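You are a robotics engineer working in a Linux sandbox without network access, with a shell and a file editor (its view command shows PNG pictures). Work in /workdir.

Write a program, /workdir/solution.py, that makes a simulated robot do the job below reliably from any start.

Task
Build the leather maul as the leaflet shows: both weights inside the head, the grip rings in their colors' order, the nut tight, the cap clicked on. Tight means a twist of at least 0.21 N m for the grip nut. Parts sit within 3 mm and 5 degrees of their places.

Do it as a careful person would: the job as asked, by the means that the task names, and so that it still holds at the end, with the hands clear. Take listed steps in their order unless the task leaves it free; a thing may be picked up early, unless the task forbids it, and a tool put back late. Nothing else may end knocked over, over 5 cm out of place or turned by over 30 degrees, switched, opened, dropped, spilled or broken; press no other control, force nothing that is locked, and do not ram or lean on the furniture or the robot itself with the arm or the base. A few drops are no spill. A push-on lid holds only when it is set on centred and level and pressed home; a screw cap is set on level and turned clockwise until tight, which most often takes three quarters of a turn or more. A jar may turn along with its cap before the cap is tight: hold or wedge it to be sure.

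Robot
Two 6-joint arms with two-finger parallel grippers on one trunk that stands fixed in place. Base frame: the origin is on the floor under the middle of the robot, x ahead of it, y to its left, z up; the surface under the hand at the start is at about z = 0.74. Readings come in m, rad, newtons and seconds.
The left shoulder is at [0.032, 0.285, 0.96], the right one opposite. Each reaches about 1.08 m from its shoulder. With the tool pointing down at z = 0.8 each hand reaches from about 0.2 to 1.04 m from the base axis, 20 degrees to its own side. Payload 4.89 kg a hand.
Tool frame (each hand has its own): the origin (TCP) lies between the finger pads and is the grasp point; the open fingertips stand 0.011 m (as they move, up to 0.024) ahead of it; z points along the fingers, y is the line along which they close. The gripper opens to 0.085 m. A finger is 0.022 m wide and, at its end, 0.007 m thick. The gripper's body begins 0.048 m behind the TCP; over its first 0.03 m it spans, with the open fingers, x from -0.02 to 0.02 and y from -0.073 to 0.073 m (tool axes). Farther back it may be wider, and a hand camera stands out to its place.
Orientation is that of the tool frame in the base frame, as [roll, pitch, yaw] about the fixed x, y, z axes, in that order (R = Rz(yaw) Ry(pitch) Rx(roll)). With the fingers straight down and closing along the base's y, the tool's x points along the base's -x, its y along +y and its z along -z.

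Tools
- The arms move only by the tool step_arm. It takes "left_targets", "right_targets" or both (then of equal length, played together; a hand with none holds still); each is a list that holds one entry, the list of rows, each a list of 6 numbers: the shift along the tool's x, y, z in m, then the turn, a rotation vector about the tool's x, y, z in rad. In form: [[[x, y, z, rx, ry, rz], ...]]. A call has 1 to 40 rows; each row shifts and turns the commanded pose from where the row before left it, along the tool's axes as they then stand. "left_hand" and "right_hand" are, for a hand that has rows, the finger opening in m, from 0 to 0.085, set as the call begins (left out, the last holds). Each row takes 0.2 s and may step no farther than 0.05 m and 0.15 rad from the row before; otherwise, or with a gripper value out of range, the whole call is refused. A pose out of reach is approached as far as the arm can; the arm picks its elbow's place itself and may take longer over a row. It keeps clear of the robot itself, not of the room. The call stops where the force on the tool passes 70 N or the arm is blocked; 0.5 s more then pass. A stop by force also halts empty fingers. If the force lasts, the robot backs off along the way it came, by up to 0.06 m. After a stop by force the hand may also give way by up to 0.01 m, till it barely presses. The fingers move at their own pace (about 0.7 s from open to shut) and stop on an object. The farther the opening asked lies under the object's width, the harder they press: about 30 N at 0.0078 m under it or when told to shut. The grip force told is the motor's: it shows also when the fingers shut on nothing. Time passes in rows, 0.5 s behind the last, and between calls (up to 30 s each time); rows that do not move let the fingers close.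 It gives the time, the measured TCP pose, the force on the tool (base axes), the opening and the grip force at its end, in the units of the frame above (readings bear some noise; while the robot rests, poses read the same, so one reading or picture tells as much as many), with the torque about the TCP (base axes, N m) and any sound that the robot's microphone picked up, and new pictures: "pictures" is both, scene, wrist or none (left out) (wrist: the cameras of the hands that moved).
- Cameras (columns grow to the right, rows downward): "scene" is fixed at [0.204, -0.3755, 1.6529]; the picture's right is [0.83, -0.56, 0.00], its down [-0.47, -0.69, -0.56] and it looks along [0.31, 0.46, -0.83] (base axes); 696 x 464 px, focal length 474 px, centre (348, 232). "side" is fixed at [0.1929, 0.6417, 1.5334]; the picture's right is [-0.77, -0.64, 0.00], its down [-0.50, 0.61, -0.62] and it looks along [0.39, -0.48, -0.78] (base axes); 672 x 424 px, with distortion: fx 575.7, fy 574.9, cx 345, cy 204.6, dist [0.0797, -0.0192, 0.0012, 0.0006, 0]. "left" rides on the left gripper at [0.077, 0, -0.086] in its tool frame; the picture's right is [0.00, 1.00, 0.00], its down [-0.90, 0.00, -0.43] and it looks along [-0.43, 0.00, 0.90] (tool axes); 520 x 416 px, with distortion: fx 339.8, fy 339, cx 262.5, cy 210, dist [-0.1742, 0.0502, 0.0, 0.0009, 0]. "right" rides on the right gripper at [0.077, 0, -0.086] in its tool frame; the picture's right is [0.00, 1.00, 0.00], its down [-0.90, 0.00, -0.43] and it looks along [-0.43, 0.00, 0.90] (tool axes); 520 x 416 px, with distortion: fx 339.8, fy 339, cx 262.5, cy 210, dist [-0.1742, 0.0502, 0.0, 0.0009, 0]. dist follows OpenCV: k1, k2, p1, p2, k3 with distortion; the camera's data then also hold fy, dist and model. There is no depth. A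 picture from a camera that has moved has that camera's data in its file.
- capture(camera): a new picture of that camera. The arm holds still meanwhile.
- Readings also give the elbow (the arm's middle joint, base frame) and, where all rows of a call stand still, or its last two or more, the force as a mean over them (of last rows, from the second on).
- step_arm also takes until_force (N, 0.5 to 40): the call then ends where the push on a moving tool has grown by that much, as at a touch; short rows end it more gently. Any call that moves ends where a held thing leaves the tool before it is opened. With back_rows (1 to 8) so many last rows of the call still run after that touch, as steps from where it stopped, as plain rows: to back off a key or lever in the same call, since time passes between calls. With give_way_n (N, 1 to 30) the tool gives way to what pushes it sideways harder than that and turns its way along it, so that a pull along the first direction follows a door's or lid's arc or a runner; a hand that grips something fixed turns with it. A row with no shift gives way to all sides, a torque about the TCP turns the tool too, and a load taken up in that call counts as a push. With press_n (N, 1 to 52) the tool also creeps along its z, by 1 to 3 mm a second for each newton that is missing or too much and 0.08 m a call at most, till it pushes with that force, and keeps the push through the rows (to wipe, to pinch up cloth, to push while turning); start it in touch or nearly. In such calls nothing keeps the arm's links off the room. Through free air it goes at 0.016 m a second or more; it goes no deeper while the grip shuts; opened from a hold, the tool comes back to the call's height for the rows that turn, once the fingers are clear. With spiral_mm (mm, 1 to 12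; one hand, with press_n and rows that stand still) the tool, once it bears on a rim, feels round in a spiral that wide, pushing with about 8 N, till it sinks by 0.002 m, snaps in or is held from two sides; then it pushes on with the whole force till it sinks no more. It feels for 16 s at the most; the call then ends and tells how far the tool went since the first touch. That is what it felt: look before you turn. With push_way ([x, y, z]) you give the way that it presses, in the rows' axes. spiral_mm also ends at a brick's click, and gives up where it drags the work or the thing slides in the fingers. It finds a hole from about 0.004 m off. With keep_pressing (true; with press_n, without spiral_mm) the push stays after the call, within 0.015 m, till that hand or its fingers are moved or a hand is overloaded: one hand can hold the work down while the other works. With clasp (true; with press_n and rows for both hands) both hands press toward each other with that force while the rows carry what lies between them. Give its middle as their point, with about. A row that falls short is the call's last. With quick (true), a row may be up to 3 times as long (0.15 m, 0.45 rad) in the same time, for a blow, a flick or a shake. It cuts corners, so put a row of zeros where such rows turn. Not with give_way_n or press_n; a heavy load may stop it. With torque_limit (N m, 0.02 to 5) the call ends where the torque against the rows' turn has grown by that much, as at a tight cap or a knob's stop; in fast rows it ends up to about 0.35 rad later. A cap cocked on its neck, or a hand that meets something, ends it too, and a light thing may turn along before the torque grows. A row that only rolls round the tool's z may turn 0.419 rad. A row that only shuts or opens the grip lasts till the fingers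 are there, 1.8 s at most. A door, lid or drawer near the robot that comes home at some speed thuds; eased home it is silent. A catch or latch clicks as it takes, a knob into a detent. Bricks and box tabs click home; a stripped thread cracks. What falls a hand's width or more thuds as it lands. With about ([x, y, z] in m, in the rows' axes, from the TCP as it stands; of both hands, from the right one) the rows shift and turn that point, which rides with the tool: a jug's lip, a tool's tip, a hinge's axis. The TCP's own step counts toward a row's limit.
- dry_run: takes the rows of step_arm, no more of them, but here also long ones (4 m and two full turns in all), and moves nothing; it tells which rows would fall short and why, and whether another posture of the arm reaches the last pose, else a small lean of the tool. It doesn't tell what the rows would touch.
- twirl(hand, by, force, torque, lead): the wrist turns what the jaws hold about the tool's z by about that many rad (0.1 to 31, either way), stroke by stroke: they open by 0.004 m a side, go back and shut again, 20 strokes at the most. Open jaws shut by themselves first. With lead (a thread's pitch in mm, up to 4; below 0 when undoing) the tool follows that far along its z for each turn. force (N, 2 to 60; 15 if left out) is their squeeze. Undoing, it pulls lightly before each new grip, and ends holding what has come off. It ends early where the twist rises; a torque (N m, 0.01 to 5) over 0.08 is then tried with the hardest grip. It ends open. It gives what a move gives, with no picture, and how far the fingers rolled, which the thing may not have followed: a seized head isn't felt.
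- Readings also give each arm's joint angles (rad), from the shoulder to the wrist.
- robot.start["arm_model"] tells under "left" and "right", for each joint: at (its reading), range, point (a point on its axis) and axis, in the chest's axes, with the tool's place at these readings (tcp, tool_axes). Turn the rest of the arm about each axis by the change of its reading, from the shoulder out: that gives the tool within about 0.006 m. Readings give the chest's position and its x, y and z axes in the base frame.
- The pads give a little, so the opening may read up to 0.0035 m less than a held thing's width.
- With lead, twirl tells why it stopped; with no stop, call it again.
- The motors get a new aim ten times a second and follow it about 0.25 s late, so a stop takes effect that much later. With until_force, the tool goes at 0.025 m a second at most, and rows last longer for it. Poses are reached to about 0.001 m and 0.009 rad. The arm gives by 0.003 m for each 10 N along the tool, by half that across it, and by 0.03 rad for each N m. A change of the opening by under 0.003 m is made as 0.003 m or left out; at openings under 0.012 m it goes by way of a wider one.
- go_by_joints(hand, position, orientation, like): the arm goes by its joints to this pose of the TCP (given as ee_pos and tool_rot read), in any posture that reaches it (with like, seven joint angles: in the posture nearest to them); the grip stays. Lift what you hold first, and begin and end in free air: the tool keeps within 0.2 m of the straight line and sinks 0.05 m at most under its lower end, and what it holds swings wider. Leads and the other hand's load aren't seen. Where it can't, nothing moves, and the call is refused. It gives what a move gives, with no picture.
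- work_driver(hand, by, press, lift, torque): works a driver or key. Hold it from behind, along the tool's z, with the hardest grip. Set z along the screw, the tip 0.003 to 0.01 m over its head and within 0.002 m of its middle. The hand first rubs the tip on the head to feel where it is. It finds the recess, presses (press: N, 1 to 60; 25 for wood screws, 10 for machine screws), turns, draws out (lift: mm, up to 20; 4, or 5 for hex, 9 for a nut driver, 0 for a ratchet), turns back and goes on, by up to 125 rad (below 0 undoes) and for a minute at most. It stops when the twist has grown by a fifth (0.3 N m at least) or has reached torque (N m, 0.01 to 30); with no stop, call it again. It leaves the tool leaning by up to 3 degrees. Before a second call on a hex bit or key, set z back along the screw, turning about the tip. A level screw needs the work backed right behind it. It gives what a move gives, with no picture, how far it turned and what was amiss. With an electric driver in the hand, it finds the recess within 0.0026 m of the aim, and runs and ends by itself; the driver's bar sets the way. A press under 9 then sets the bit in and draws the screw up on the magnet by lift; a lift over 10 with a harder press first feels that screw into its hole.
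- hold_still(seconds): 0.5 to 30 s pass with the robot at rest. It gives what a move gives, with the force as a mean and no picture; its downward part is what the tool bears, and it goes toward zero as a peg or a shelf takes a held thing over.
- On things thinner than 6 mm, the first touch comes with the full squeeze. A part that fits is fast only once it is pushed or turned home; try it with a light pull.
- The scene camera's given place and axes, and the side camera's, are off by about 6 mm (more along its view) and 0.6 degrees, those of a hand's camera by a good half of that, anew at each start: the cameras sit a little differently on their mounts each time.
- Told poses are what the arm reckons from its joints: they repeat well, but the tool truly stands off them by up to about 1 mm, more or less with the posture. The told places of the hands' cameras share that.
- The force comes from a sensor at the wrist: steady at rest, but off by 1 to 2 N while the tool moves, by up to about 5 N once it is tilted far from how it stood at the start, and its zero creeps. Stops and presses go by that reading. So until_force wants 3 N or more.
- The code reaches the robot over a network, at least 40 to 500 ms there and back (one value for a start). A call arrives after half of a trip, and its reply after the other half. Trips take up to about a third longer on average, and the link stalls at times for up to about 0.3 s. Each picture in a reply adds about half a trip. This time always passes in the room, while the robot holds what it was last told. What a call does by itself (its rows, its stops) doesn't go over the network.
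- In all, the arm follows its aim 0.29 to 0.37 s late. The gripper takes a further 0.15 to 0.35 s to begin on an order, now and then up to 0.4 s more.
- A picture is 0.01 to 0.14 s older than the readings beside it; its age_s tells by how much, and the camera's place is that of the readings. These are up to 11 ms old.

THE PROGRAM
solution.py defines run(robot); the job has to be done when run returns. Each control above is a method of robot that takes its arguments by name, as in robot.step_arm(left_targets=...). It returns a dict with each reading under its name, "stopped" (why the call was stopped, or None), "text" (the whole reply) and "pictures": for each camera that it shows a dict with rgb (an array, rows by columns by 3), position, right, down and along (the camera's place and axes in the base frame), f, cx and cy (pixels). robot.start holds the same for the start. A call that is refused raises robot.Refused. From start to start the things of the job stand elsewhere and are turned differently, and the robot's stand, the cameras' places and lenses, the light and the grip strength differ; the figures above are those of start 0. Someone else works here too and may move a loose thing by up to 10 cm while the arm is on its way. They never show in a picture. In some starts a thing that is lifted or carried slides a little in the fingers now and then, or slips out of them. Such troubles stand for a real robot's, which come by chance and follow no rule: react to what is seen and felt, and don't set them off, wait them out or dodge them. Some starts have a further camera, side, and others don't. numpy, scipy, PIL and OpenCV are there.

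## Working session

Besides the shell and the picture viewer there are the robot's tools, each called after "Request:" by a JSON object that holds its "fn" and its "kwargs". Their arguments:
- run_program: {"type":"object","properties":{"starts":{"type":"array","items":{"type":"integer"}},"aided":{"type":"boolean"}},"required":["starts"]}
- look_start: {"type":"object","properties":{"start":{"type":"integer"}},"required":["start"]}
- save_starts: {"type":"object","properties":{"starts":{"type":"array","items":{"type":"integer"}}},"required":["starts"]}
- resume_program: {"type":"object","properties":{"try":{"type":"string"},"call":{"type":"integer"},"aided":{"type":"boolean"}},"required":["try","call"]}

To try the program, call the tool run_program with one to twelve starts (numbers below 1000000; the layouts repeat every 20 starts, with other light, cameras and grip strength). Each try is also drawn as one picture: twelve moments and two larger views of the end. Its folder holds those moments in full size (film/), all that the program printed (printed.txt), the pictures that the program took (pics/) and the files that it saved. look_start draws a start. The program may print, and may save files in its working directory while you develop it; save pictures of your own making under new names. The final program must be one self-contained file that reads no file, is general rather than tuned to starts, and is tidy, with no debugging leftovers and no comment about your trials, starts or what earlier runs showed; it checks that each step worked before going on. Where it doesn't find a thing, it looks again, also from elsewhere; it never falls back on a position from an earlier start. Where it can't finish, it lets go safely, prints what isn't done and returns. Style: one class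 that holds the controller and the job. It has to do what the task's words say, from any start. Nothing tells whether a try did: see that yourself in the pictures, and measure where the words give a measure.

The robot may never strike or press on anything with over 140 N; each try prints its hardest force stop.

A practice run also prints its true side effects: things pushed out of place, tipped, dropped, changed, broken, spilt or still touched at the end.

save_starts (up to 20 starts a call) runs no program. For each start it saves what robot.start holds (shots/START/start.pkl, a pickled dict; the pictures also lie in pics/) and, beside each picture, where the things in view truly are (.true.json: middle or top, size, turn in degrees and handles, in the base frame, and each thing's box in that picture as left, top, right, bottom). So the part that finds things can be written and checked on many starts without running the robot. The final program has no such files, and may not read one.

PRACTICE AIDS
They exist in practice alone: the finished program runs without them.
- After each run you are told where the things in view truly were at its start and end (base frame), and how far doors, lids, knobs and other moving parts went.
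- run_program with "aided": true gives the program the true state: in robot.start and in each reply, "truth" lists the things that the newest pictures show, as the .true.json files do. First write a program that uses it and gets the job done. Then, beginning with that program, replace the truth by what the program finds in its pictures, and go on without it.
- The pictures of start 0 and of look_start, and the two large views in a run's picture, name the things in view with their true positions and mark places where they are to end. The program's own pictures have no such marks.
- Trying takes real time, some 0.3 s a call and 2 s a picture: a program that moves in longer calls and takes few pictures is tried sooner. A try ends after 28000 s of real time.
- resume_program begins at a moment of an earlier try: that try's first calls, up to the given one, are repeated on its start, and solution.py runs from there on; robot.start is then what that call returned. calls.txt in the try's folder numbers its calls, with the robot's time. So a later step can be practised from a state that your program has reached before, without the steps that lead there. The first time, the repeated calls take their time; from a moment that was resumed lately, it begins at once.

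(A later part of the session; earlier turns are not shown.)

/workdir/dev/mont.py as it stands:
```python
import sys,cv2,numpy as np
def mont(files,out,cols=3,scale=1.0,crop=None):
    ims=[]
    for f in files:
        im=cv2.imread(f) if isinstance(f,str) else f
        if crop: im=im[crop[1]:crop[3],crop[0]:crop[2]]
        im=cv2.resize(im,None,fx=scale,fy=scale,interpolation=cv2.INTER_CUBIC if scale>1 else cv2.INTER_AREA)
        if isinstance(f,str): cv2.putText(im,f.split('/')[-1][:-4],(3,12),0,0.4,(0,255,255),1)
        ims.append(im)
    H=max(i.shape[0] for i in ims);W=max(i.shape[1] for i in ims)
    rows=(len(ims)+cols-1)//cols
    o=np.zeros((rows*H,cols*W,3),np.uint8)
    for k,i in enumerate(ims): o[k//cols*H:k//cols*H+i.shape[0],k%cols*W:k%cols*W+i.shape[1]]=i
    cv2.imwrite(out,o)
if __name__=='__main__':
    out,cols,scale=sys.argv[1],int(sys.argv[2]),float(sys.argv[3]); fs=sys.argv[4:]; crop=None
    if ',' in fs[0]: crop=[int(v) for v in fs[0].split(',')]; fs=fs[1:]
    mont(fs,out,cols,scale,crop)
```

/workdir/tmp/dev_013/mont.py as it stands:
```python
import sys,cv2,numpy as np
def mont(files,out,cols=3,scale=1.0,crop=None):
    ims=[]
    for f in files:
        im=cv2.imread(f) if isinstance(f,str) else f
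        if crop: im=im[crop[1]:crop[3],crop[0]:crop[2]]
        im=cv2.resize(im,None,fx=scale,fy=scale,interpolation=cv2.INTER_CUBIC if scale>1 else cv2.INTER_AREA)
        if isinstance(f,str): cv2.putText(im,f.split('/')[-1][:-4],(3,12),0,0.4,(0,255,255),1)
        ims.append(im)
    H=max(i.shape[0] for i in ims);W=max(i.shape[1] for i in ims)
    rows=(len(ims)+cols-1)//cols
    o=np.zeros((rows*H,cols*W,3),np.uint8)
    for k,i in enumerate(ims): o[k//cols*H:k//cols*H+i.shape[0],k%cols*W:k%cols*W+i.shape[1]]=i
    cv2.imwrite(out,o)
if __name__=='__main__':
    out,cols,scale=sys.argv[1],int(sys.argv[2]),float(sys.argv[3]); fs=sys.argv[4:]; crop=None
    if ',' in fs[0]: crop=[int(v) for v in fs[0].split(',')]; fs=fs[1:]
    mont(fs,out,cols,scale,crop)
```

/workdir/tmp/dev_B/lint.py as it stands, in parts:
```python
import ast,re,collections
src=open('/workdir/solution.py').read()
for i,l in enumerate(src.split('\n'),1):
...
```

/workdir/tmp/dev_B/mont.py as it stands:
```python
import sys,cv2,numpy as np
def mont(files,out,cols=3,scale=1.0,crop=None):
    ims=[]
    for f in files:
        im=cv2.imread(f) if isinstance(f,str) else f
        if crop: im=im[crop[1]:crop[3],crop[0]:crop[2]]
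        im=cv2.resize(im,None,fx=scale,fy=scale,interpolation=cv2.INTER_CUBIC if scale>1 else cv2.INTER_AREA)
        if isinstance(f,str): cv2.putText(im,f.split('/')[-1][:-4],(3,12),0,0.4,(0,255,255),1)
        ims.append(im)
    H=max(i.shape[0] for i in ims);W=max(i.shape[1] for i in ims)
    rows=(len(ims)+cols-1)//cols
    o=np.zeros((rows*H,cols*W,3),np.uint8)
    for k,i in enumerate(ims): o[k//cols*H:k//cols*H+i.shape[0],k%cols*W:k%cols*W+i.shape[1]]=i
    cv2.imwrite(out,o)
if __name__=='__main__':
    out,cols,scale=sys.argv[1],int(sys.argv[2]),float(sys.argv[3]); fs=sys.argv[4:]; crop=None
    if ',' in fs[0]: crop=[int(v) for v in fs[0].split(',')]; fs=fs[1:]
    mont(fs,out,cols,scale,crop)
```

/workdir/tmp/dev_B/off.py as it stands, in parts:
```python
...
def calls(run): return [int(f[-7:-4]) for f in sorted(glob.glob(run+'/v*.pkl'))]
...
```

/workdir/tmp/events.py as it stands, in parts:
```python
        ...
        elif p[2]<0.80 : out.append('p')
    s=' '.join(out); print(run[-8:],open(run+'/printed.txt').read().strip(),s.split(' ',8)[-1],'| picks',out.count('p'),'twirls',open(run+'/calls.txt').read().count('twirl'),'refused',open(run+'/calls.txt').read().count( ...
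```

View /workdir/tmp/m1.png

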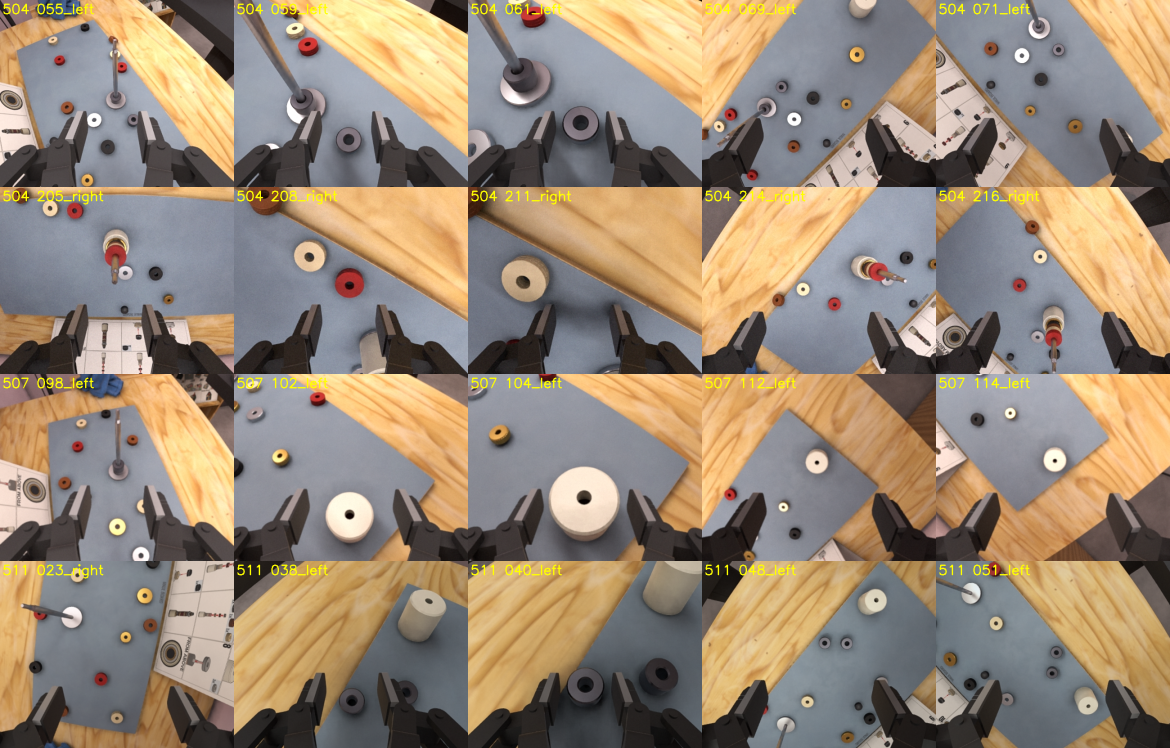

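View /workdir/tmp/m2.png

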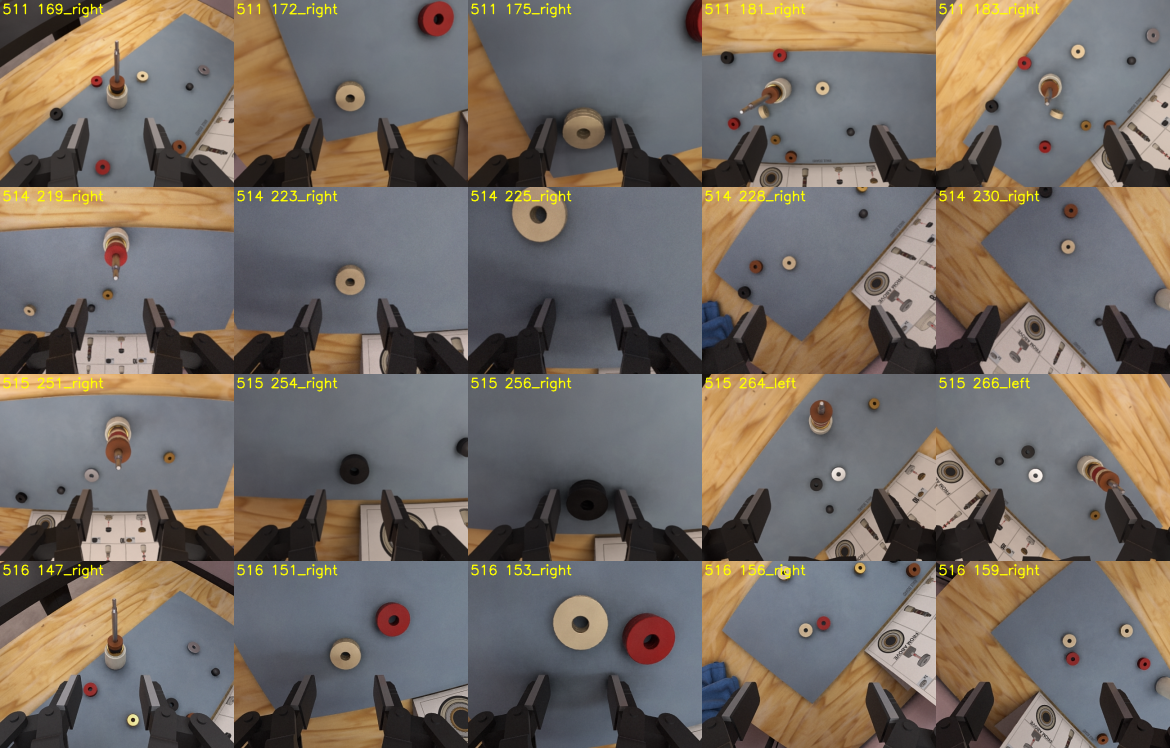

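```bash
cd /workdir && ls runs/035_start504 && for s in 504:61 507:104 511:40 511:175 515:256; do r=${s%:*}; n=${s#*:}; echo "== $s"; sed -n "$((n-1)),$((n+8))p" runs/035_start$r/calls.txt | cut -c1-220; done; for r in 504 507 519; do echo "== tail $r"; tail -28 runs/035_start$r/calls.txt | cut -c1-160; ls runs/035_start$r/pics/*.png | tail -9; done
```

```text
calls.txt
film
film.png
pics
printed.txt
solution.py
== 504:61
60 210.9 s step_arm
61 212.6 s step_arm
62 215.8 s step_arm
63 216.9 s step_arm
64 218.7 s step_arm
65 219.8 s step_arm
66 222.0 s step_arm
67 230.9 s step_arm
68 232.6 s step_arm
69 234.3 s step_arm
== 507:104
103 336.6 s step_arm
104 338.7 s step_arm
105 339.8 s step_arm
106 343.8 s step_arm
107 350.1 s step_arm
108 358.8 s step_arm
109 359.9 s step_arm
110 363.9 s step_arm
111 365.0 s step_arm
112 366.7 s step_arm
== 511:40
39 147.7 s step_arm
40 148.8 s step_arm
41 152.7 s step_arm
42 153.8 s step_arm
43 155.4 s step_arm
44 157.1 s step_arm
45 160.8 s step_arm
46 161.9 s step_arm
47 164.1 s step_arm
48 173.1 s step_arm
== 511:175
174 539.2 s step_arm
175 541.5 s step_arm
176 545.0 s step_arm
177 546.0 s step_arm
178 547.9 s step_arm
179 552.0 s step_arm
180 553.0 s step_arm
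181 555.0 s step_arm
182 556.5 s step_arm
183 557.5 s step_arm
== 515:256
255 738.8 s step_arm
256 740.0 s step_arm
257 741.0 s step_arm
258 742.0 s step_arm
259 745.6 s step_arm
260 754.2 s step_arm
261 755.2 s step_arm
262 759.8 s step_arm
263 760.8 s step_arm
264 762.4 s step_arm
== tail 504
346 1147.9 s step_arm
347 1151.9 s step_arm
348 1153.0 s step_arm
349 1154.7 s step_arm
350 1156.6 s step_arm
351 1160.2 s step_arm
352 1169.1 s step_arm
353 1171.6 s step_arm
354 1173.5 s step_arm
355 1175.2 s step_arm
356 1177.4 s step_arm
357 1180.7 s step_arm
358 1189.2 s step_arm
359 1190.3 s step_arm
360 1194.4 s step_arm
361 1195.5 s step_arm
362 1197.4 s step_arm
363 1199.1 s step_arm
364 1202.4 s step_arm
365 1203.5 s step_arm
366 1205.5 s step_arm
367 1207.7 s step_arm
368 1209.7 s step_arm
369 1211.8 s step_arm
370 1212.9 s step_arm
371 1214.0 s step_arm
372 1215.1 s step_arm
373 1218.7 s step_arm
runs/035_start504/pics/360_right.png
runs/035_start504/pics/368_right.png
runs/035_start504/pics/386_right.png
runs/035_start504/pics/396_right.png
runs/035_start504/pics/398_right.png
runs/035_start504/pics/409_right.png
runs/035_start504/pics/411_right.png
runs/035_start504/pics/416_right.png
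runs/035_start504/pics/423_right.png
== tail 507
390 1325.0 s step_arm
391 1329.1 s step_arm
392 1330.3 s step_arm
393 1332.1 s step_arm
394 1333.8 s step_arm
395 1337.3 s step_arm
396 1346.3 s step_arm
397 1348.8 s step_arm
398 1350.7 s step_arm
399 1352.4 s step_arm
400 1354.5 s step_arm
401 1356.6 s step_arm
402 1365.2 s step_arm
403 1366.3 s step_arm
404 1370.4 s step_arm
405 1371.6 s step_arm
406 1373.3 s step_arm
407 1375.3 s step_arm
408 1378.5 s step_arm
409 1379.7 s step_arm
410 1381.6 s step_arm
411 1383.8 s step_arm
412 1386.0 s step_arm
413 1388.1 s step_arm
414 1389.2 s step_arm
415 1390.5 s step_arm
416 1391.6 s step_arm
417 1395.1 s step_arm
runs/035_start507/pics/394_right.png
runs/035_start507/pics/401_right.png
runs/035_start507/pics/432_right.png
runs/035_start507/pics/442_right.png
runs/035_start507/pics/444_right.png
runs/035_start507/pics/455_right.png
runs/035_start507/pics/457_right.png
runs/035_start507/pics/461_right.png
runs/035_start507/pics/469_right.png
== tail 519
310 1019.1 s step_arm
311 1023.1 s step_arm
312 1024.2 s step_arm
313 1025.8 s step_arm
314 1027.7 s step_arm
315 1031.5 s step_arm
316 1040.4 s step_arm
317 1042.9 s step_arm
318 1044.8 s step_arm
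319 1046.5 s step_arm
320 1048.5 s step_arm
321 1051.9 s step_arm
322 1060.4 s step_arm
323 1061.5 s step_arm
324 1065.2 s step_arm
325 1066.3 s step_arm
326 1067.8 s step_arm
327 1069.8 s step_arm
328 1072.9 s step_arm
329 1074.0 s step_arm
330 1075.9 s step_arm
331 1078.0 s step_arm
332 1080.1 s step_arm
333 1082.3 s step_arm
334 1083.4 s step_arm
335 1084.4 s step_arm
336 1085.5 s step_arm
337 1089.1 s step_arm
runs/035_start519/pics/313_right.png
runs/035_start519/pics/321_right.png
runs/035_start519/pics/346_right.png
runs/035_start519/pics/356_right.png
runs/035_start519/pics/358_right.png
runs/035_start519/pics/369_right.png
runs/035_start519/pics/371_right.png
runs/035_start519/pics/376_right.png
runs/035_start519/pics/383_right.png
```

```bash
cd /workdir && python3 - <<'E'
import sys,glob; sys.path.insert(0,'/workdir/dev')
from mont import mont
import cv2
fs=[]
for r in (504,507,519):
    P=sorted(f for f in glob.glob(f'/workdir/runs/035_start{r}/pics/*.png') if '/000_' not in f)
    for f in P[-8:]:
        im=cv2.imread(f); im=cv2.resize(im,(520,416)); cv2.putText(im,f'{r} '+f.split('/')[-1][:-4],(5,30),0,1,(0,255,255),2); fs.append(im)
mont(fs,'/workdir/tmp/m3.png',8,0.4)
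E
```

```text
(no output)
```

View /workdir/tmp/m3.png

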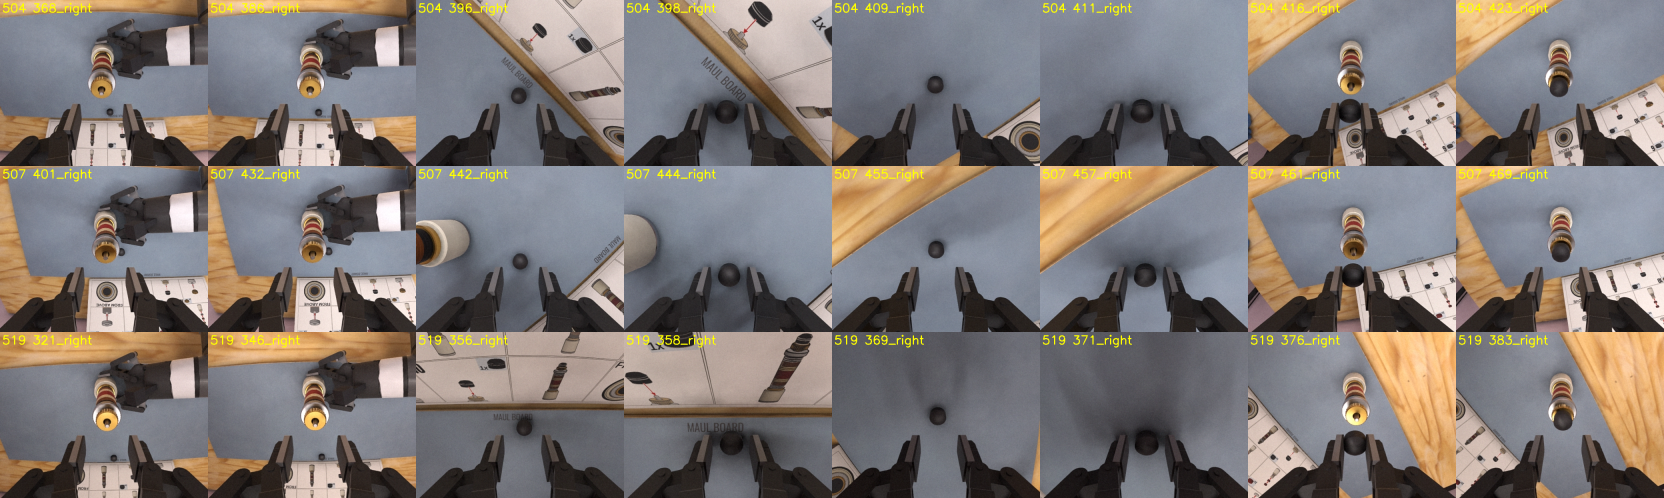

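```bash
cd /workdir && cat runs/035_start507/pics/104_left.json; echo; grep -n "def " solution.py | sed -n 1,140p
```

```text
{"position": [0.7484, 0.3785, 0.9197], "right": [-0.7071, 0.7071, 0.0053], "down": [0.6248, 0.6281, -0.4638], "along": [-0.3313, -0.3246, -0.8859], "f": 339.8, "cx": 262.5, "cy": 210.0, "fy": 339.0, "dist": [-0.1742, 0.0502, 0.0, 0.0009, 0], "model": "radial", "age_s": 0.041}
129:    def __init__(self, robot):
142:    def axes(pose):
148:    def shifted(pose, by):
153:    def at_height(pose, z):
156:    def tool(self, hand):
161:    def pose(self, hand):
171:    def opening(self, hand):
175:    def between(poses, step, turn):
184:    def call(self, control, **arguments):
193:    def command(self, hand, rows, opening=None, **options):
200:    def move(self, hand, way, opening=None, step=0.045, **options):
214:    def feel(self, hand, way, force=4.0):
218:    def set_opening(self, hand, opening):
221:    def chain(self, hand, joints):
236:    def joints(self, hand):
239:    def solve(self, hand, pose, joints, spare=0.2):
259:    def reach(opening):
264:    def hand_boxes(self, opening):
282:    def arm_balls(self, hand, pose, joints):
299:    def across(axis):
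305:    def part_points(self, part):
318:    def obstacles(self, but=None):
322:    def board_margin(self, points):
327:    def ground(self, points, slack=0.0):
331:    def behind(self, points):
335:    def back_margin(self, points):
341:    def gap(self, hand, pose, opening, obstacles, joints=None, load=None):
370:    def pad_height(self, pose, opening):
378:    def hand_balls(self, pose):
382:    def other(hand):
385:    def way_gap(self, hand, way, opening, obstacles, load=None, start=None):
401:    def safe_height(self):
405:    def route(self, hand, goal, opening, obstacles, load=None, start=None):
422:    def rise(self, hand):
428:    def park(self, hand):
437:    def view_of(self, hand):
458:    def mark_board(self, view):
468:    def tints(colours):
473:    def mask_fingers(self, view):
485:    def camera(self, view):
492:    def project(self, view, points):
503:    def unproject(self, view, pixels, z):
512:    def sample(image, pixels):
523:    def part(kind, base, axis=UP):
527:    def middle(part):
533:    def samples(kind, spacing):
551:    def contour(self, eye, part, spacing):
572:    def hidden(eye, points, part, margin):
590:    def outline(self, view, parts, others=()):
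616:    def traced(self, view, points, tangents, weights):
624:    def agreement(self, view, outline, pixels):
629:    def both_ways(outline):
636:    def edge_offsets(self, view, outline, span):
650:    def moved(self, parts, twist, pivot):
655:    def refine(self, views, parts, freedoms, others=(), spans=(3, 2, 1.5, 1.5)):
675:    def slide(self, view, parts, shifts, others=()):
683:    def grid(first, second, span, step):
688:    def colour_fit(self, view, part):
705:    def rating(self, views, part, others=()):
719:    def find_board(self, views):
737:    def settled(self, kind, place, axis):
750:    def turned_over(self, part):
754:    def odd_axes(self, kind, place):
767:    def peaks(self, view, kind, odd):
797:    def guesses(self, view, kind, odd, known=()):
809:    def overlap(self, one, other):
814:    def polish(self, views, part, others=(), span=0.005):
836:    def candidates(self, views, kind, odd):
849:    def take_stock(self, views, wanted):
863:    def boss_shows(self, view, nut):
872:    def other_way(self, view, part):
890:    def enter(self, part):
896:    def bodies(self, but=None):
900:    def maul(self, more=0):
906:    def seat(self, index):
915:    def seated(self, index):
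918:    def in_tool(self, part, place, axes):
922:    def in_base(self, held, place, axes):
926:    def fit_held(self, view, held):
941:    def fit_maul(self, view, others=(), more=0):
952:    def score(self, view, parts, others=()):
957:    def height_on_rod(self, view, kind, low, high):
968:    def on_rod(self, height):
973:    def note_sighting(self, view, part, seen):
979:    def first_sightings(self, views):
997:    def calibrate(self, hand):
1008:        def misses(values):
1022:    def look(self, hand):
1027:    def on_board(self, ahead, left):
1031:    def hands_for(self, place):
1035:    def look_round(self, outlooks):
1049:    def board_outlooks(self):
1054:    def table_outlooks(self):
1060:    def survey(self):
1077:    def map_out(self, views):
1088:    def feel_board(self):
1104:    def free_spots(self, radius, away_from=None):
1121:    def missing(self):
1126:    def forget(self, part):
1131:    def review(self, view, target=None):
1151:    def search(self):
1167:    def look_on_rod(self):
1178:    def find_maul(self):
1192:    def width(kind):
1196:    def facing(self, part, axes):
1202:    def grasp(self, part, yaw, lean):
1213:    def as_held(self, part, place, axes):
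1220:    def grasps(self, hand, part, leans):
1237:    def plan_pick(self, part, leans, placing):
1254:    def upright_lean(held):
1258:    def holding(self, held, base, yaw):
1263:    def look_pose(self, hand, held, yaw):
1271:    def plan_thread(self, hand, held, obstacles, start):
1293:    def plan_set_down(self, hand, held, obstacles, start):
1300:    def plan_stand_up(self, hand, held, obstacles, start):
1305:    def plan_spot(self, hand, held, obstacles, start, lean):
1326:    def nut_grasp(self):
1330:    def plan_hold(self):
1353:    def here(self, hand):
1356:    def go(self, hand, way, opening=None):
1363:    def descend(self, hand, way, opening=None):
1371:    def check_hold(self, hand):
1382:    def pick(self, part, hand, way):
1410:    def release(self, hand):
1416:    def set_down(self, hand, on_spot=True):
1431:    def relocate(self, parts):
1449:    def let_go(self):
1461:    def aim(self, hand):
1486:    def lower(self, hand, yaw, height, aside=0.0):
1495:    def rod_in_sight(self, hand):
1502:    def thread(self, hand):
1517:    def seat_part(self, hand, look):
1541:    def click_on(self, hand):
1552:    def add_next(self):
1570:    def tighten(self):
1592:    def measure_nut(self, hand):
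1604:    def twirl(self, hand):
1616:    def pull_tight(self, hand):
1626:    def work_nut(self, hand, stroke):
1634:    def screw(self, hand):
```

```bash
cd /workdir && sed -n 1353,1696p solution.py
```

```text
    def here(self, hand):
        return self.pose(hand), self.joints(hand)

    def go(self, hand, way, opening=None):
        """Moves through free air, all the way and with what the hand holds."""
        stopped = self.move(hand, way, opening)
        self.check_hold(hand)
        if stopped:
            raise Trouble(f"the {hand} hand was stopped on its way")

    def descend(self, hand, way, opening=None):
        """Moves through a way whose last leg goes down among the things, and feels along that leg."""
        self.go(hand, way[:-1], opening)
        met = self.feel(hand, way[-1:], force=8)
        self.check_hold(hand)
        if met:
            raise Trouble(f"the {hand} hand met something on its way down")

    def check_hold(self, hand):
        """Makes sure that a hand still has its part."""
        held = self.held.get(hand)
        if held is None:
            return
        if self.opening(hand) < self.width(held.kind) - 0.005 or "left the tool" in self.state["text"]:
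            del self.held[hand]
            self.lost_near = self.pose(hand)[:3]
            self.set_opening(hand, self.width(held.kind) + PLAY)
            raise Trouble(f"the {held.kind} slipped out of the fingers")

    def pick(self, part, hand, way):
        """Takes a loose part, looking at it from just above and again between the fingers."""
        pose, width = way[-1], self.width(part.kind)
        opening = width + (0.035 if part.kind == "core" else PLAY)
        self.descend(hand, [*way[:-1], self.shifted(pose, 0.06 * UP)], opening)
        for clearance in (0.03, 0.0):
            view = self.look(hand)
            otherwise = self.other_way(view, part)
            if otherwise:
                self.forget(part)
                self.enter(otherwise)
                raise Trouble(f"the {part.kind} rests otherwise than it seemed to")
            if not self.review(view, part):
                raise Trouble(f"the {part.kind} is no longer where it was")
            self.calibrate(hand)
            seen = self.polish([view], part, self.bodies(part), span=0.002)
            pose = self.grasp(seen, *pose[3:])
            if self.feel(hand, [self.shifted(pose, clearance * UP), pose], force=8):
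                self.lost_near = part.base
                raise Trouble(f"the fingers met something beside the {part.kind}")
        self.set_opening(hand, 0.0)
        self.forget(part)
        if abs(self.opening(hand) - width + 0.0007) > 0.0035:
            self.set_opening(hand, max(opening, self.opening(hand) + 0.006))
            self.lost_near = part.base
            raise Trouble(f"the fingers did not shut on the {part.kind}")
        self.held[hand] = self.as_held(seen, *self.tool(hand))

    def release(self, hand):
        """Opens the fingers just clear of the held part; gives back the part where it then is."""
        part = self.in_base(self.held.pop(hand), *self.tool(hand))
        self.set_opening(hand, self.width(part.kind) + PLAY)
        return part

    def set_down(self, hand, on_spot=True):
        """Puts a held part on a free spot of the board; or else straight down, to be looked for there."""
        way = on_spot and self.plan_set_down(hand, self.held[hand], self.obstacles(), self.here(hand))
        if way:
            self.descend(hand, [*way[:-1], self.shifted(way[-1], 0.015 * UP)])
        self.feel(hand, [self.at_height(self.pose(hand), way[-1][2] - 0.004 if way else TABLE_HEIGHT)])
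        self.check_hold(hand)
        part = self.release(hand)
        if way:
            axis = UP if part.axis[2] > 0.7 else np.r_[part.axis[:2], 0.0] / np.hypot(*part.axis[:2])
            self.enter(self.settled(part.kind, self.middle(part), axis))
        else:
            self.lost_near = part.base
        self.rise(hand)

    def relocate(self, parts):
        """Moves the first of some parts that can be taken to a free spot, and stands it up there."""
        for part in parts:
            if part.axis[2] > 0.99:
                leans = (0, 15, 30, -15, 45)
            elif part.axis[2] > 0.3 or part.kind == "core":
                leans = (20, 0, 35, -20, -35, 45, -45, 55)
            else:
                leans = (45, -45, 20, 0, -20)
            plan = self.plan_pick(part, leans, self.plan_stand_up) or self.plan_pick(part, leans, self.plan_set_down)
            if plan:
                self.pick(part, *plan)
                self.set_down(plan[0])
                return
        self.forget(parts[0])
        self.lost_near = parts[0].base
        raise Trouble(f"no hand can take the {parts[0].kind}")

    def let_go(self):
        """Puts down what the hands hold and takes them up."""
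        for hand in HANDS:
            for on_spot in (True, True, False):
                with suppress(Trouble):
                    if hand in self.held:
                        self.set_down(hand, on_spot)
                    self.rise(hand)
            self.held.pop(hand, None)

    # --------------------------------------------------------------- the job

    def aim(self, hand):
        """Takes the held part over the rod's tip and measures both, till they are as the plan took them to be.

        Gives the look pose and the height to let go at.
        """
        for _ in range(4):
            plan = self.plan_thread(hand, self.held[hand], self.obstacles(), self.here(hand))
            if plan is None:
                break
            self.go(hand, plan[0])
            view, stood = self.look(hand), self.core.base
            self.check_hold(hand)
            held, score = self.fit_held(view, self.held[hand])
            if score < 0.3:
                raise Trouble(f"the {held.kind} lies askew in the fingers")
            slid = np.linalg.norm(held.base - self.held[hand].base)
            self.held[hand] = held
            if not self.fit_maul(view, [self.in_base(held, *view.tool)]):
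                self.set_down(hand)
                self.find_maul()
                raise Trouble("the maul was not to be seen under the hand")
            if slid < 0.0025 and np.linalg.norm(self.core.base - stood) < 0.008:
                return plan[0][-1], plan[1]
        raise Trouble(f"the {ORDER[self.built]} could not be brought to the rod")

    def lower(self, hand, yaw, height, aside=0.0):
        """Lowers the held part along the rod toward a height; gives the height at which it met something, or None."""
        held, off = self.held[hand], aside * np.r_[np.cos(yaw), np.sin(yaw), 0.0]
        heights = [HEIGHT["core"] + 0.005, height - (0.004 if height < self.seat(self.built) + 0.001 else 0.0)]
        poses = [self.holding(held, self.on_rod(z) + off, yaw) for z in heights]
        met = self.feel(hand, [pose for pose in poses if pose[2] < self.pose(hand)[2]])
        self.check_hold(hand)
        return self.in_base(held, *self.tool(hand)).base[2] - self.core.base[2] if met else None

    def rod_in_sight(self, hand):
        """Whether the maul is still under the hand that has lowered a part onto it."""
        view = self.look(hand)
        others = [self.in_base(self.held[hand], *view.tool)]
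        parts = self.slide(view, self.maul(), self.grid(AHEAD, LEFT, 0.003, 0.0005), others)
        return self.score(view, parts, others) > 0.25

    def thread(self, hand):
        """Puts the held part on the rod, as far down as the hand can take it; gives the look pose."""
        kind = self.held[hand].kind
        for tries, aside in enumerate((0.0, 0.0, 0.001, -0.001, 0.0)):
            look, height = self.aim(hand)
            self.go(hand, [self.holding(self.held[hand], self.on_rod(HEIGHT["core"] + z), look[3])
                           for z in (0.03, 0.012)])
            met = self.lower(hand, look[3], height, aside)
            if met is None:
                if self.rod_in_sight(hand):
                    return look
            elif met < max(height + 0.004, HEIGHT["core"] - (0.015 if tries else 0.1)):
                return look
        raise Trouble(f"the {kind} does not go on the rod")

    def seat_part(self, hand, look):
        """Lets the threaded part go and sees that it reaches its seat; takes it further down if it hangs."""
        kind, seat = ORDER[self.built], self.seat(self.built)
        for _ in range(3):
            self.release(hand)
            self.rise(hand)
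            self.go(hand, [look])
            view = self.look(hand)
            self.fit_maul(view, more=1)
            height, score = self.height_on_rod(view, kind, seat - 0.004, HEIGHT["core"] + 0.002)
            if score < 0.3:
                self.lost_near = self.core.base
                raise Trouble(f"the {kind} is not to be seen on the rod")
            if height < seat + 0.007 or score < 0.5:
                return
            part = self.part(kind, self.on_rod(height))
            pose = self.grasp(part, *look[3:])
            self.go(hand, [self.at_height(pose, max(look[2], pose[2] + 0.03))])
            self.feel(hand, [pose], force=8)
            self.set_opening(hand, 0.0)
            self.held[hand] = self.as_held(part, *self.tool(hand))
            self.lower(hand, look[3], max(seat, height - 0.03))
        raise Trouble(f"the {kind} hangs on the rod above its seat")

    def click_on(self, hand):
        """Presses the held cap home on the rod's tip, till it snaps or holds against a light pull."""
        heard = self.state["text"]
        for force in (16, 24, 32):
            self.command(hand, np.zeros((6, 6)), press_n=force)
            if re.search("snap|click", heard + self.state["text"]):
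                return
        if not self.feel(hand, [self.shifted(self.pose(hand), 0.006 * UP)]):
            raise Trouble("the cap does not click on")
        self.command(hand, np.zeros((6, 6)), press_n=16)

    def add_next(self):
        """One go at the next part: puts it on, or else moves it or a neighbour to where a hand can take it."""
        kind = ORDER[self.built]
        parts = sorted((part for part in self.parts if part.kind == kind), key=lambda part: -part.axis[2])
        leans = (53,) if kind in HEAVY else (0,) if kind == "cap" else (0, 15, -15, 53, 30)
        for part in parts:
            plan = part.axis[2] > 0.99 and self.plan_pick(part, leans, self.plan_thread)
            if plan:
                self.pick(part, *plan)
                look = self.thread(plan[0])
                if kind == "cap":
                    self.click_on(plan[0])
                self.seat_part(plan[0], look)
                self.built += 1
                return
        beside = [part for part in self.parts if np.linalg.norm(part.base - parts[0].base) < 0.09]
        self.relocate(parts + sorted(beside, key=lambda part: np.linalg.norm(part.base - parts[0].base))[1:])

    def tighten(self):
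        """Screws the nut down and tight while the other hand holds the maul by its foot."""
        self.find_maul()
        plan = self.plan_hold()
        if plan is None:
            raise Trouble("the hands can't both get at the maul")
        turner, way = plan
        holder = self.other(turner)
        self.descend(holder, way[:-1], HOLD_OPENING)
        try:
            if self.feel(holder, way[-1:], force=6):
                raise Trouble("the hand that is to hold the maul met something")
            self.set_opening(holder, 0.0)
            if abs(self.opening(holder) - 2 * RADIUS["core"]) > 0.004:
                raise Trouble("the fingers did not shut on the maul's foot")
            self.screw(turner)
        finally:
            self.set_opening(turner, self.width("nut") + PLAY)
            self.park(turner)
            self.set_opening(holder, HOLD_OPENING)
            self.move(holder, way[-2:-1])

    def measure_nut(self, hand):
        """Takes a hand up over the nut and sees how high on the rod that stands."""
        self.set_opening(hand, self.width("nut") + PLAY)
        self.rise(hand)
        self.go(hand, [self.at_height(self.nut_grasp(), self.safe_height())])
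        view = self.look(hand)
        found = self.fit_maul(view, more=-1)
        height, score = self.height_on_rod(view, "nut", THREAD_END - 0.004, HEIGHT["core"])
        if not found or score < 0.4:
            raise Trouble("the nut is not to be seen under the hand")
        self.nut_height = height

    def twirl(self, hand):
        """Gives the nut two turns at most; tells the twist that it resisted with, or 0 if it ran free."""
        with suppress(Trouble):
            for _ in range(2):
                self.call(self.robot.twirl, hand=hand, by=2 * np.pi, force=15, torque=NUT_TORQUE, lead=THREAD_LEAD_MM)
                if "rose to the torque" in self.state["text"]:
                    return NUT_TORQUE
                slipped = re.search(r"at about ([\d.]+) N m", self.state["text"])
                if slipped:
                    return float(slipped.group(1))
        return 0.0

    def pull_tight(self, hand):
        """Turns the nut on in small steps under the hardest grip; tells the greatest twist that it bore at rest."""
        rest, twist = self.state[hand + "_wrist_torque"][2], 0.0
        self.set_opening(hand, 0.0)
        for _ in range(24):
            if twist >= NUT_TORQUE or self.command(hand, np.outer([1, 0, 0], [0, 0, 0, 0, 0, 0.07])):
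                break
            twist = max(twist, self.state[hand + "_wrist_torque"][2] - rest)
        return twist

    def work_nut(self, hand, stroke):
        """Takes a hand down to the nut, works a stroke on it and sees where that leaves it; tells the twist."""
        if self.feel(hand, [self.nut_grasp()], force=6):
            raise Trouble("the fingers met something beside the nut")
        twist = stroke(hand)
        self.measure_nut(hand)
        return twist

    def screw(self, hand):
        """Turns the nut till it is down and bears the twist aimed at or, if the pads slip, the least one twice."""
        self.measure_nut(hand)
        passed = 0
        for _ in range(10):
            twist = self.work_nut(hand, self.twirl)
            if self.nut_height < THREAD_END + 0.0025:
                borne = self.work_nut(hand, self.pull_tight)
                passed += max(twist, borne) >= LEAST_TWIST
                if borne >= NUT_TORQUE or passed > 1:
                    self.tight = True
                    return
        raise Trouble("the nut does not come tight")

    def needed(self):
        """What the next step needs and whose place isn't known, or None."""
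        if self.core is None:
            return "core"
        return None if any(part.kind == ORDER[self.built] for part in self.parts) else ORDER[self.built]

    def take_step(self):
        """Looks for whatever is lost, the next part's twin included, then has one go at what comes next."""
        if self.lost_near is not None or {"core", ORDER[self.built]} & set(self.missing()):
            self.search()
        if self.needed():
            raise Trouble(f"the {self.needed()} is not to be found")
        if self.core.axis[2] < 0.99:
            self.relocate([self.core])
        elif ORDER[self.built] == "cap" and not self.tight:
            self.tighten()
        else:
            self.add_next()

    def assemble(self):
        """Takes step after step, each a few times at most, with free hands after whatever goes wrong."""
        tries, reasons = Counter(), {}
        while self.built < len(ORDER):
            stage = (self.built, self.tight)
            tries[stage] += 1
            if tries[stage] > ATTEMPTS:
                raise Trouble(reasons.get(stage, f"no hand can take the {ORDER[self.built]} to the rod"))
            try:
                self.take_step()
            except Trouble as trouble:
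                reasons[stage] = str(trouble)
                self.let_go()

    def build(self):
        """Does the whole job and takes the hands clear; where it can't, it says what is left."""
        try:
            self.survey()
            self.assemble()
        except Trouble as trouble:
            left = [*ORDER[self.built:], *([] if self.tight else ["tightening the nut"])]
            print(f"Not finished: {trouble}. Still to do: {', '.join(left)}.")
        for hand in HANDS:
            with suppress(Trouble):
                self.park(hand)


def run(robot):
    MaulBuilder(robot).build()
```

```bash
cd /workdir && python3 - <<'E'
import glob
for run in sorted(glob.glob('runs/035_start5*')):
    L=[l.split() for l in open(run+'/calls.txt')]
    t=[float(l[1]) for l in L]
    print(run[-3:],len(L),'end',t[-1], [l[0] for l in L if l[3] not in('step_arm',)][:40])
E
head -5 runs/035_start507/calls.txt; ls runs/035_start507/pics | grep png | head -50 | tr '\n' ' '
```

```text
504 373 end 1218.7 ['300', '301', '307', '308', '314', '315']
507 417 end 1395.1 ['296', '297', '303', '304', '310', '311', '347']
508 311 end 963.4 ['258', '259', '265', '266', '272', '273']
509 339 end 1016.7 ['260', '261', '267', '268', '304', '305']
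510 320 end 1001.6 ['257', '258', '264', '265', '271', '272']
511 368 end 1182.6 ['309', '310', '316', '317', '323', '324']
514 390 end 1221.3 ['283', '284', '290', '291', '297', '298', '334', '335']
515 367 end 1131.6 ['287', '288', '294', '295', '331', '332']
516 409 end 1105.2 ['271', '272', '278', '279', '315', '316', '352']
517 399 end 1085.0 ['261', '262', '268', '269', '305', '306', '342']
518 316 end 1021.4 ['258', '259', '265', '266', '272', '273']
519 337 end 1089.1 ['258', '259', '265', '266', '272', '273']
1 2.0 s step_arm
2 5.4 s step_arm
3 6.7 s step_arm
4 8.4 s step_arm
5 9.6 s step_arm
000_left.png 000_right.png 000_scene.png 000_side.png 004_left.png 006_left.png 009_left.png 011_left.png 016_right.png 018_right.png 021_right.png 023_right.png 037_right.png 040_right.png 057_left.png 059_left.png 064_left.png 069_left.png 076_left.png 080_left.png 082_left.png 087_left.png 091_left.png 098_left.png 102_left.png 104_left.png 112_left.png 114_left.png 118_left.png 120_left.png 125_left.png 133_left.png 138_right.png 140_right.png 145_right.png 152_right.png 155_right.png 158_right.png 162_right.png 169_right.png 173_right.png 175_right.png 179_right.png 186_right.png 189_right.png 191_right.png 196_right.png 199_right.png 203_right.png 207_right.png 
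```

```bash
cd /workdir && sed -n 184,220p solution.py; sed -n 1022,1026p solution.py; for r in 504 507 511 515; do echo $r $(ls runs/035_start$r/pics/*.png | grep -v /000_ | wc -l) $(wc -l < runs/035_start$r/calls.txt) $(ls runs/035_start$r/pics/*.png | tail -1); done; ls runs/035_start507/film; head -30 runs/035_start507/calls.txt | tr '\n' ';'
```

```text
    def call(self, control, **arguments):
        """Works one of the robot's controls and tells why it stopped, or None. A refusal leaves fresh readings."""
        try:
            self.state = control(**arguments)
        except self.robot.Refused as refusal:
            self.state = self.robot.hold_still(seconds=0.5)
            raise Trouble(str(refusal)) from refusal
        return self.state["stopped"]

    def command(self, hand, rows, opening=None, **options):
        """One call of step_arm; tells why it stopped, or None."""
        options[hand + "_targets"] = [[[float(v) for v in row] for row in rows]]
        if opening is not None:
            options[hand + "_hand"] = float(np.clip(opening, 0.0, MAX_OPENING))
        return self.call(self.robot.step_arm, **options)

    def move(self, hand, way, opening=None, step=0.045, **options):
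        """Moves through the poses of a way; tells why it stopped short, or None."""
        place, axes = self.tool(hand)
        rows = []
        for pose in self.between([self.pose(hand), *way], step, 0.13):
            goal = self.axes(pose)
            rows.append(np.r_[axes.T @ (pose[:3] - place), Rotation.from_matrix(axes.T @ goal).as_rotvec()])
            place, axes = pose[:3], goal
        for first in range(0, len(rows), 40):
            stopped = self.command(hand, rows[first:first + 40], opening, **options)
            if stopped:
                return stopped
        return None

    def feel(self, hand, way, force=4.0):
        """Moves slowly through a way till the hand meets something; tells whether it did."""
        return bool(self.move(hand, way, step=0.005, until_force=force))

    def set_opening(self, hand, opening):
        self.command(hand, np.zeros((2, 6)), opening)

    def look(self, hand):
        """A new view from a hand's camera."""
        self.command(hand, np.zeros((1, 6)), pictures="wrist")
        return self.view_of(hand)

504 92 373 runs/035_start504/pics/423_right.png
507 91 417 runs/035_start507/pics/469_right.png
511 92 368 runs/035_start511/pics/416_left.png
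515 85 367 runs/035_start515/pics/415_right.png
00_0s.png
01_39s.png
02_110s.png
03_163s.png
04_232s.png
05_330s.png
06_411s.png
07_580s.png
08_817s.png
09_1113s.png
10_1236s.png
11_1395s.png
1 2.0 s step_arm;2 5.4 s step_arm;3 6.7 s step_arm;4 8.4 s step_arm;5 9.6 s step_arm;6 13.0 s step_arm;7 14.1 s step_arm;8 17.8 s step_arm;9 19.1 s step_arm;10 22.5 s step_arm;11 25.7 s step_arm;12 26.8 s step_arm;13 28.8 s step_arm;14 29.9 s step_arm;15 33.3 s step_arm;16 34.4 s step_arm;17 37.9 s step_arm;18 39.0 s step_arm;19 72.3 s step_arm;20 81.2 s step_arm;21 83.0 s step_arm;22 86.7 s step_arm;23 88.8 s step_arm;24 109.8 s step_arm;25 118.5 s step_arm;26 119.6 s step_arm;27 125.1 s step_arm;28 126.2 s step_arm;29 129.3 s step_arm;30 131.3 s step_arm;
```

```bash
cd /workdir && python3 - <<'E'
import glob
n=0
for run in sorted(glob.glob('runs/034_start4*')+glob.glob('runs/035_start5*')):
    tw=[int(l.split()[0]) for l in open(run+'/calls.txt') if 'twirl' in l]
    again=sum(b-a>15 for a,b in zip(tw,tw[1:])); n+=again>0
    print(run[-3:],'twirls',len(tw),'extra passes',again,'| same file',open(run+'/solution.py').read()==open('solution.py').read(),'| printed',repr(open(run+'/printed.txt').read().strip()))
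print('tries with extra passes',n)
E
grep -nE "open\(|imwrite|np\.save|np\.load|pickle|truth" solution.py; grep -n "print(" solution.py; python3 -c "import ast;ast.parse(open('/workdir/solution.py').read());print('parses')"
```

```text
400 twirls 6 extra passes 0 | same file True | printed ''
401 twirls 8 extra passes 2 | same file True | printed ''
402 twirls 6 extra passes 0 | same file True | printed ''
403 twirls 6 extra passes 0 | same file True | printed ''
404 twirls 7 extra passes 1 | same file True | printed ''
405 twirls 6 extra passes 0 | same file True | printed ''
406 twirls 6 extra passes 0 | same file True | printed ''
407 twirls 6 extra passes 0 | same file True | printed ''
412 twirls 6 extra passes 0 | same file True | printed ''
413 twirls 6 extra passes 1 | same file True | printed ''
414 twirls 6 extra passes 1 | same file True | printed ''
415 twirls 6 extra passes 0 | same file True | printed ''
504 twirls 6 extra passes 0 | same file True | printed ''
507 twirls 7 extra passes 1 | same file True | printed ''
508 twirls 6 extra passes 0 | same file True | printed ''
509 twirls 6 extra passes 1 | same file True | printed ''
510 twirls 6 extra passes 0 | same file True | printed ''
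511 twirls 6 extra passes 0 | same file True | printed ''
514 twirls 8 extra passes 1 | same file True | printed ''
515 twirls 6 extra passes 1 | same file True | printed ''
516 twirls 7 extra passes 2 | same file True | printed ''
517 twirls 7 extra passes 2 | same file True | printed ''
518 twirls 6 extra passes 0 | same file True | printed ''
519 twirls 6 extra passes 0 | same file True | printed ''
tries with extra passes 10
1688:            print(f"Not finished: {trouble}. Still to do: {', '.join(left)}.")
parses
```

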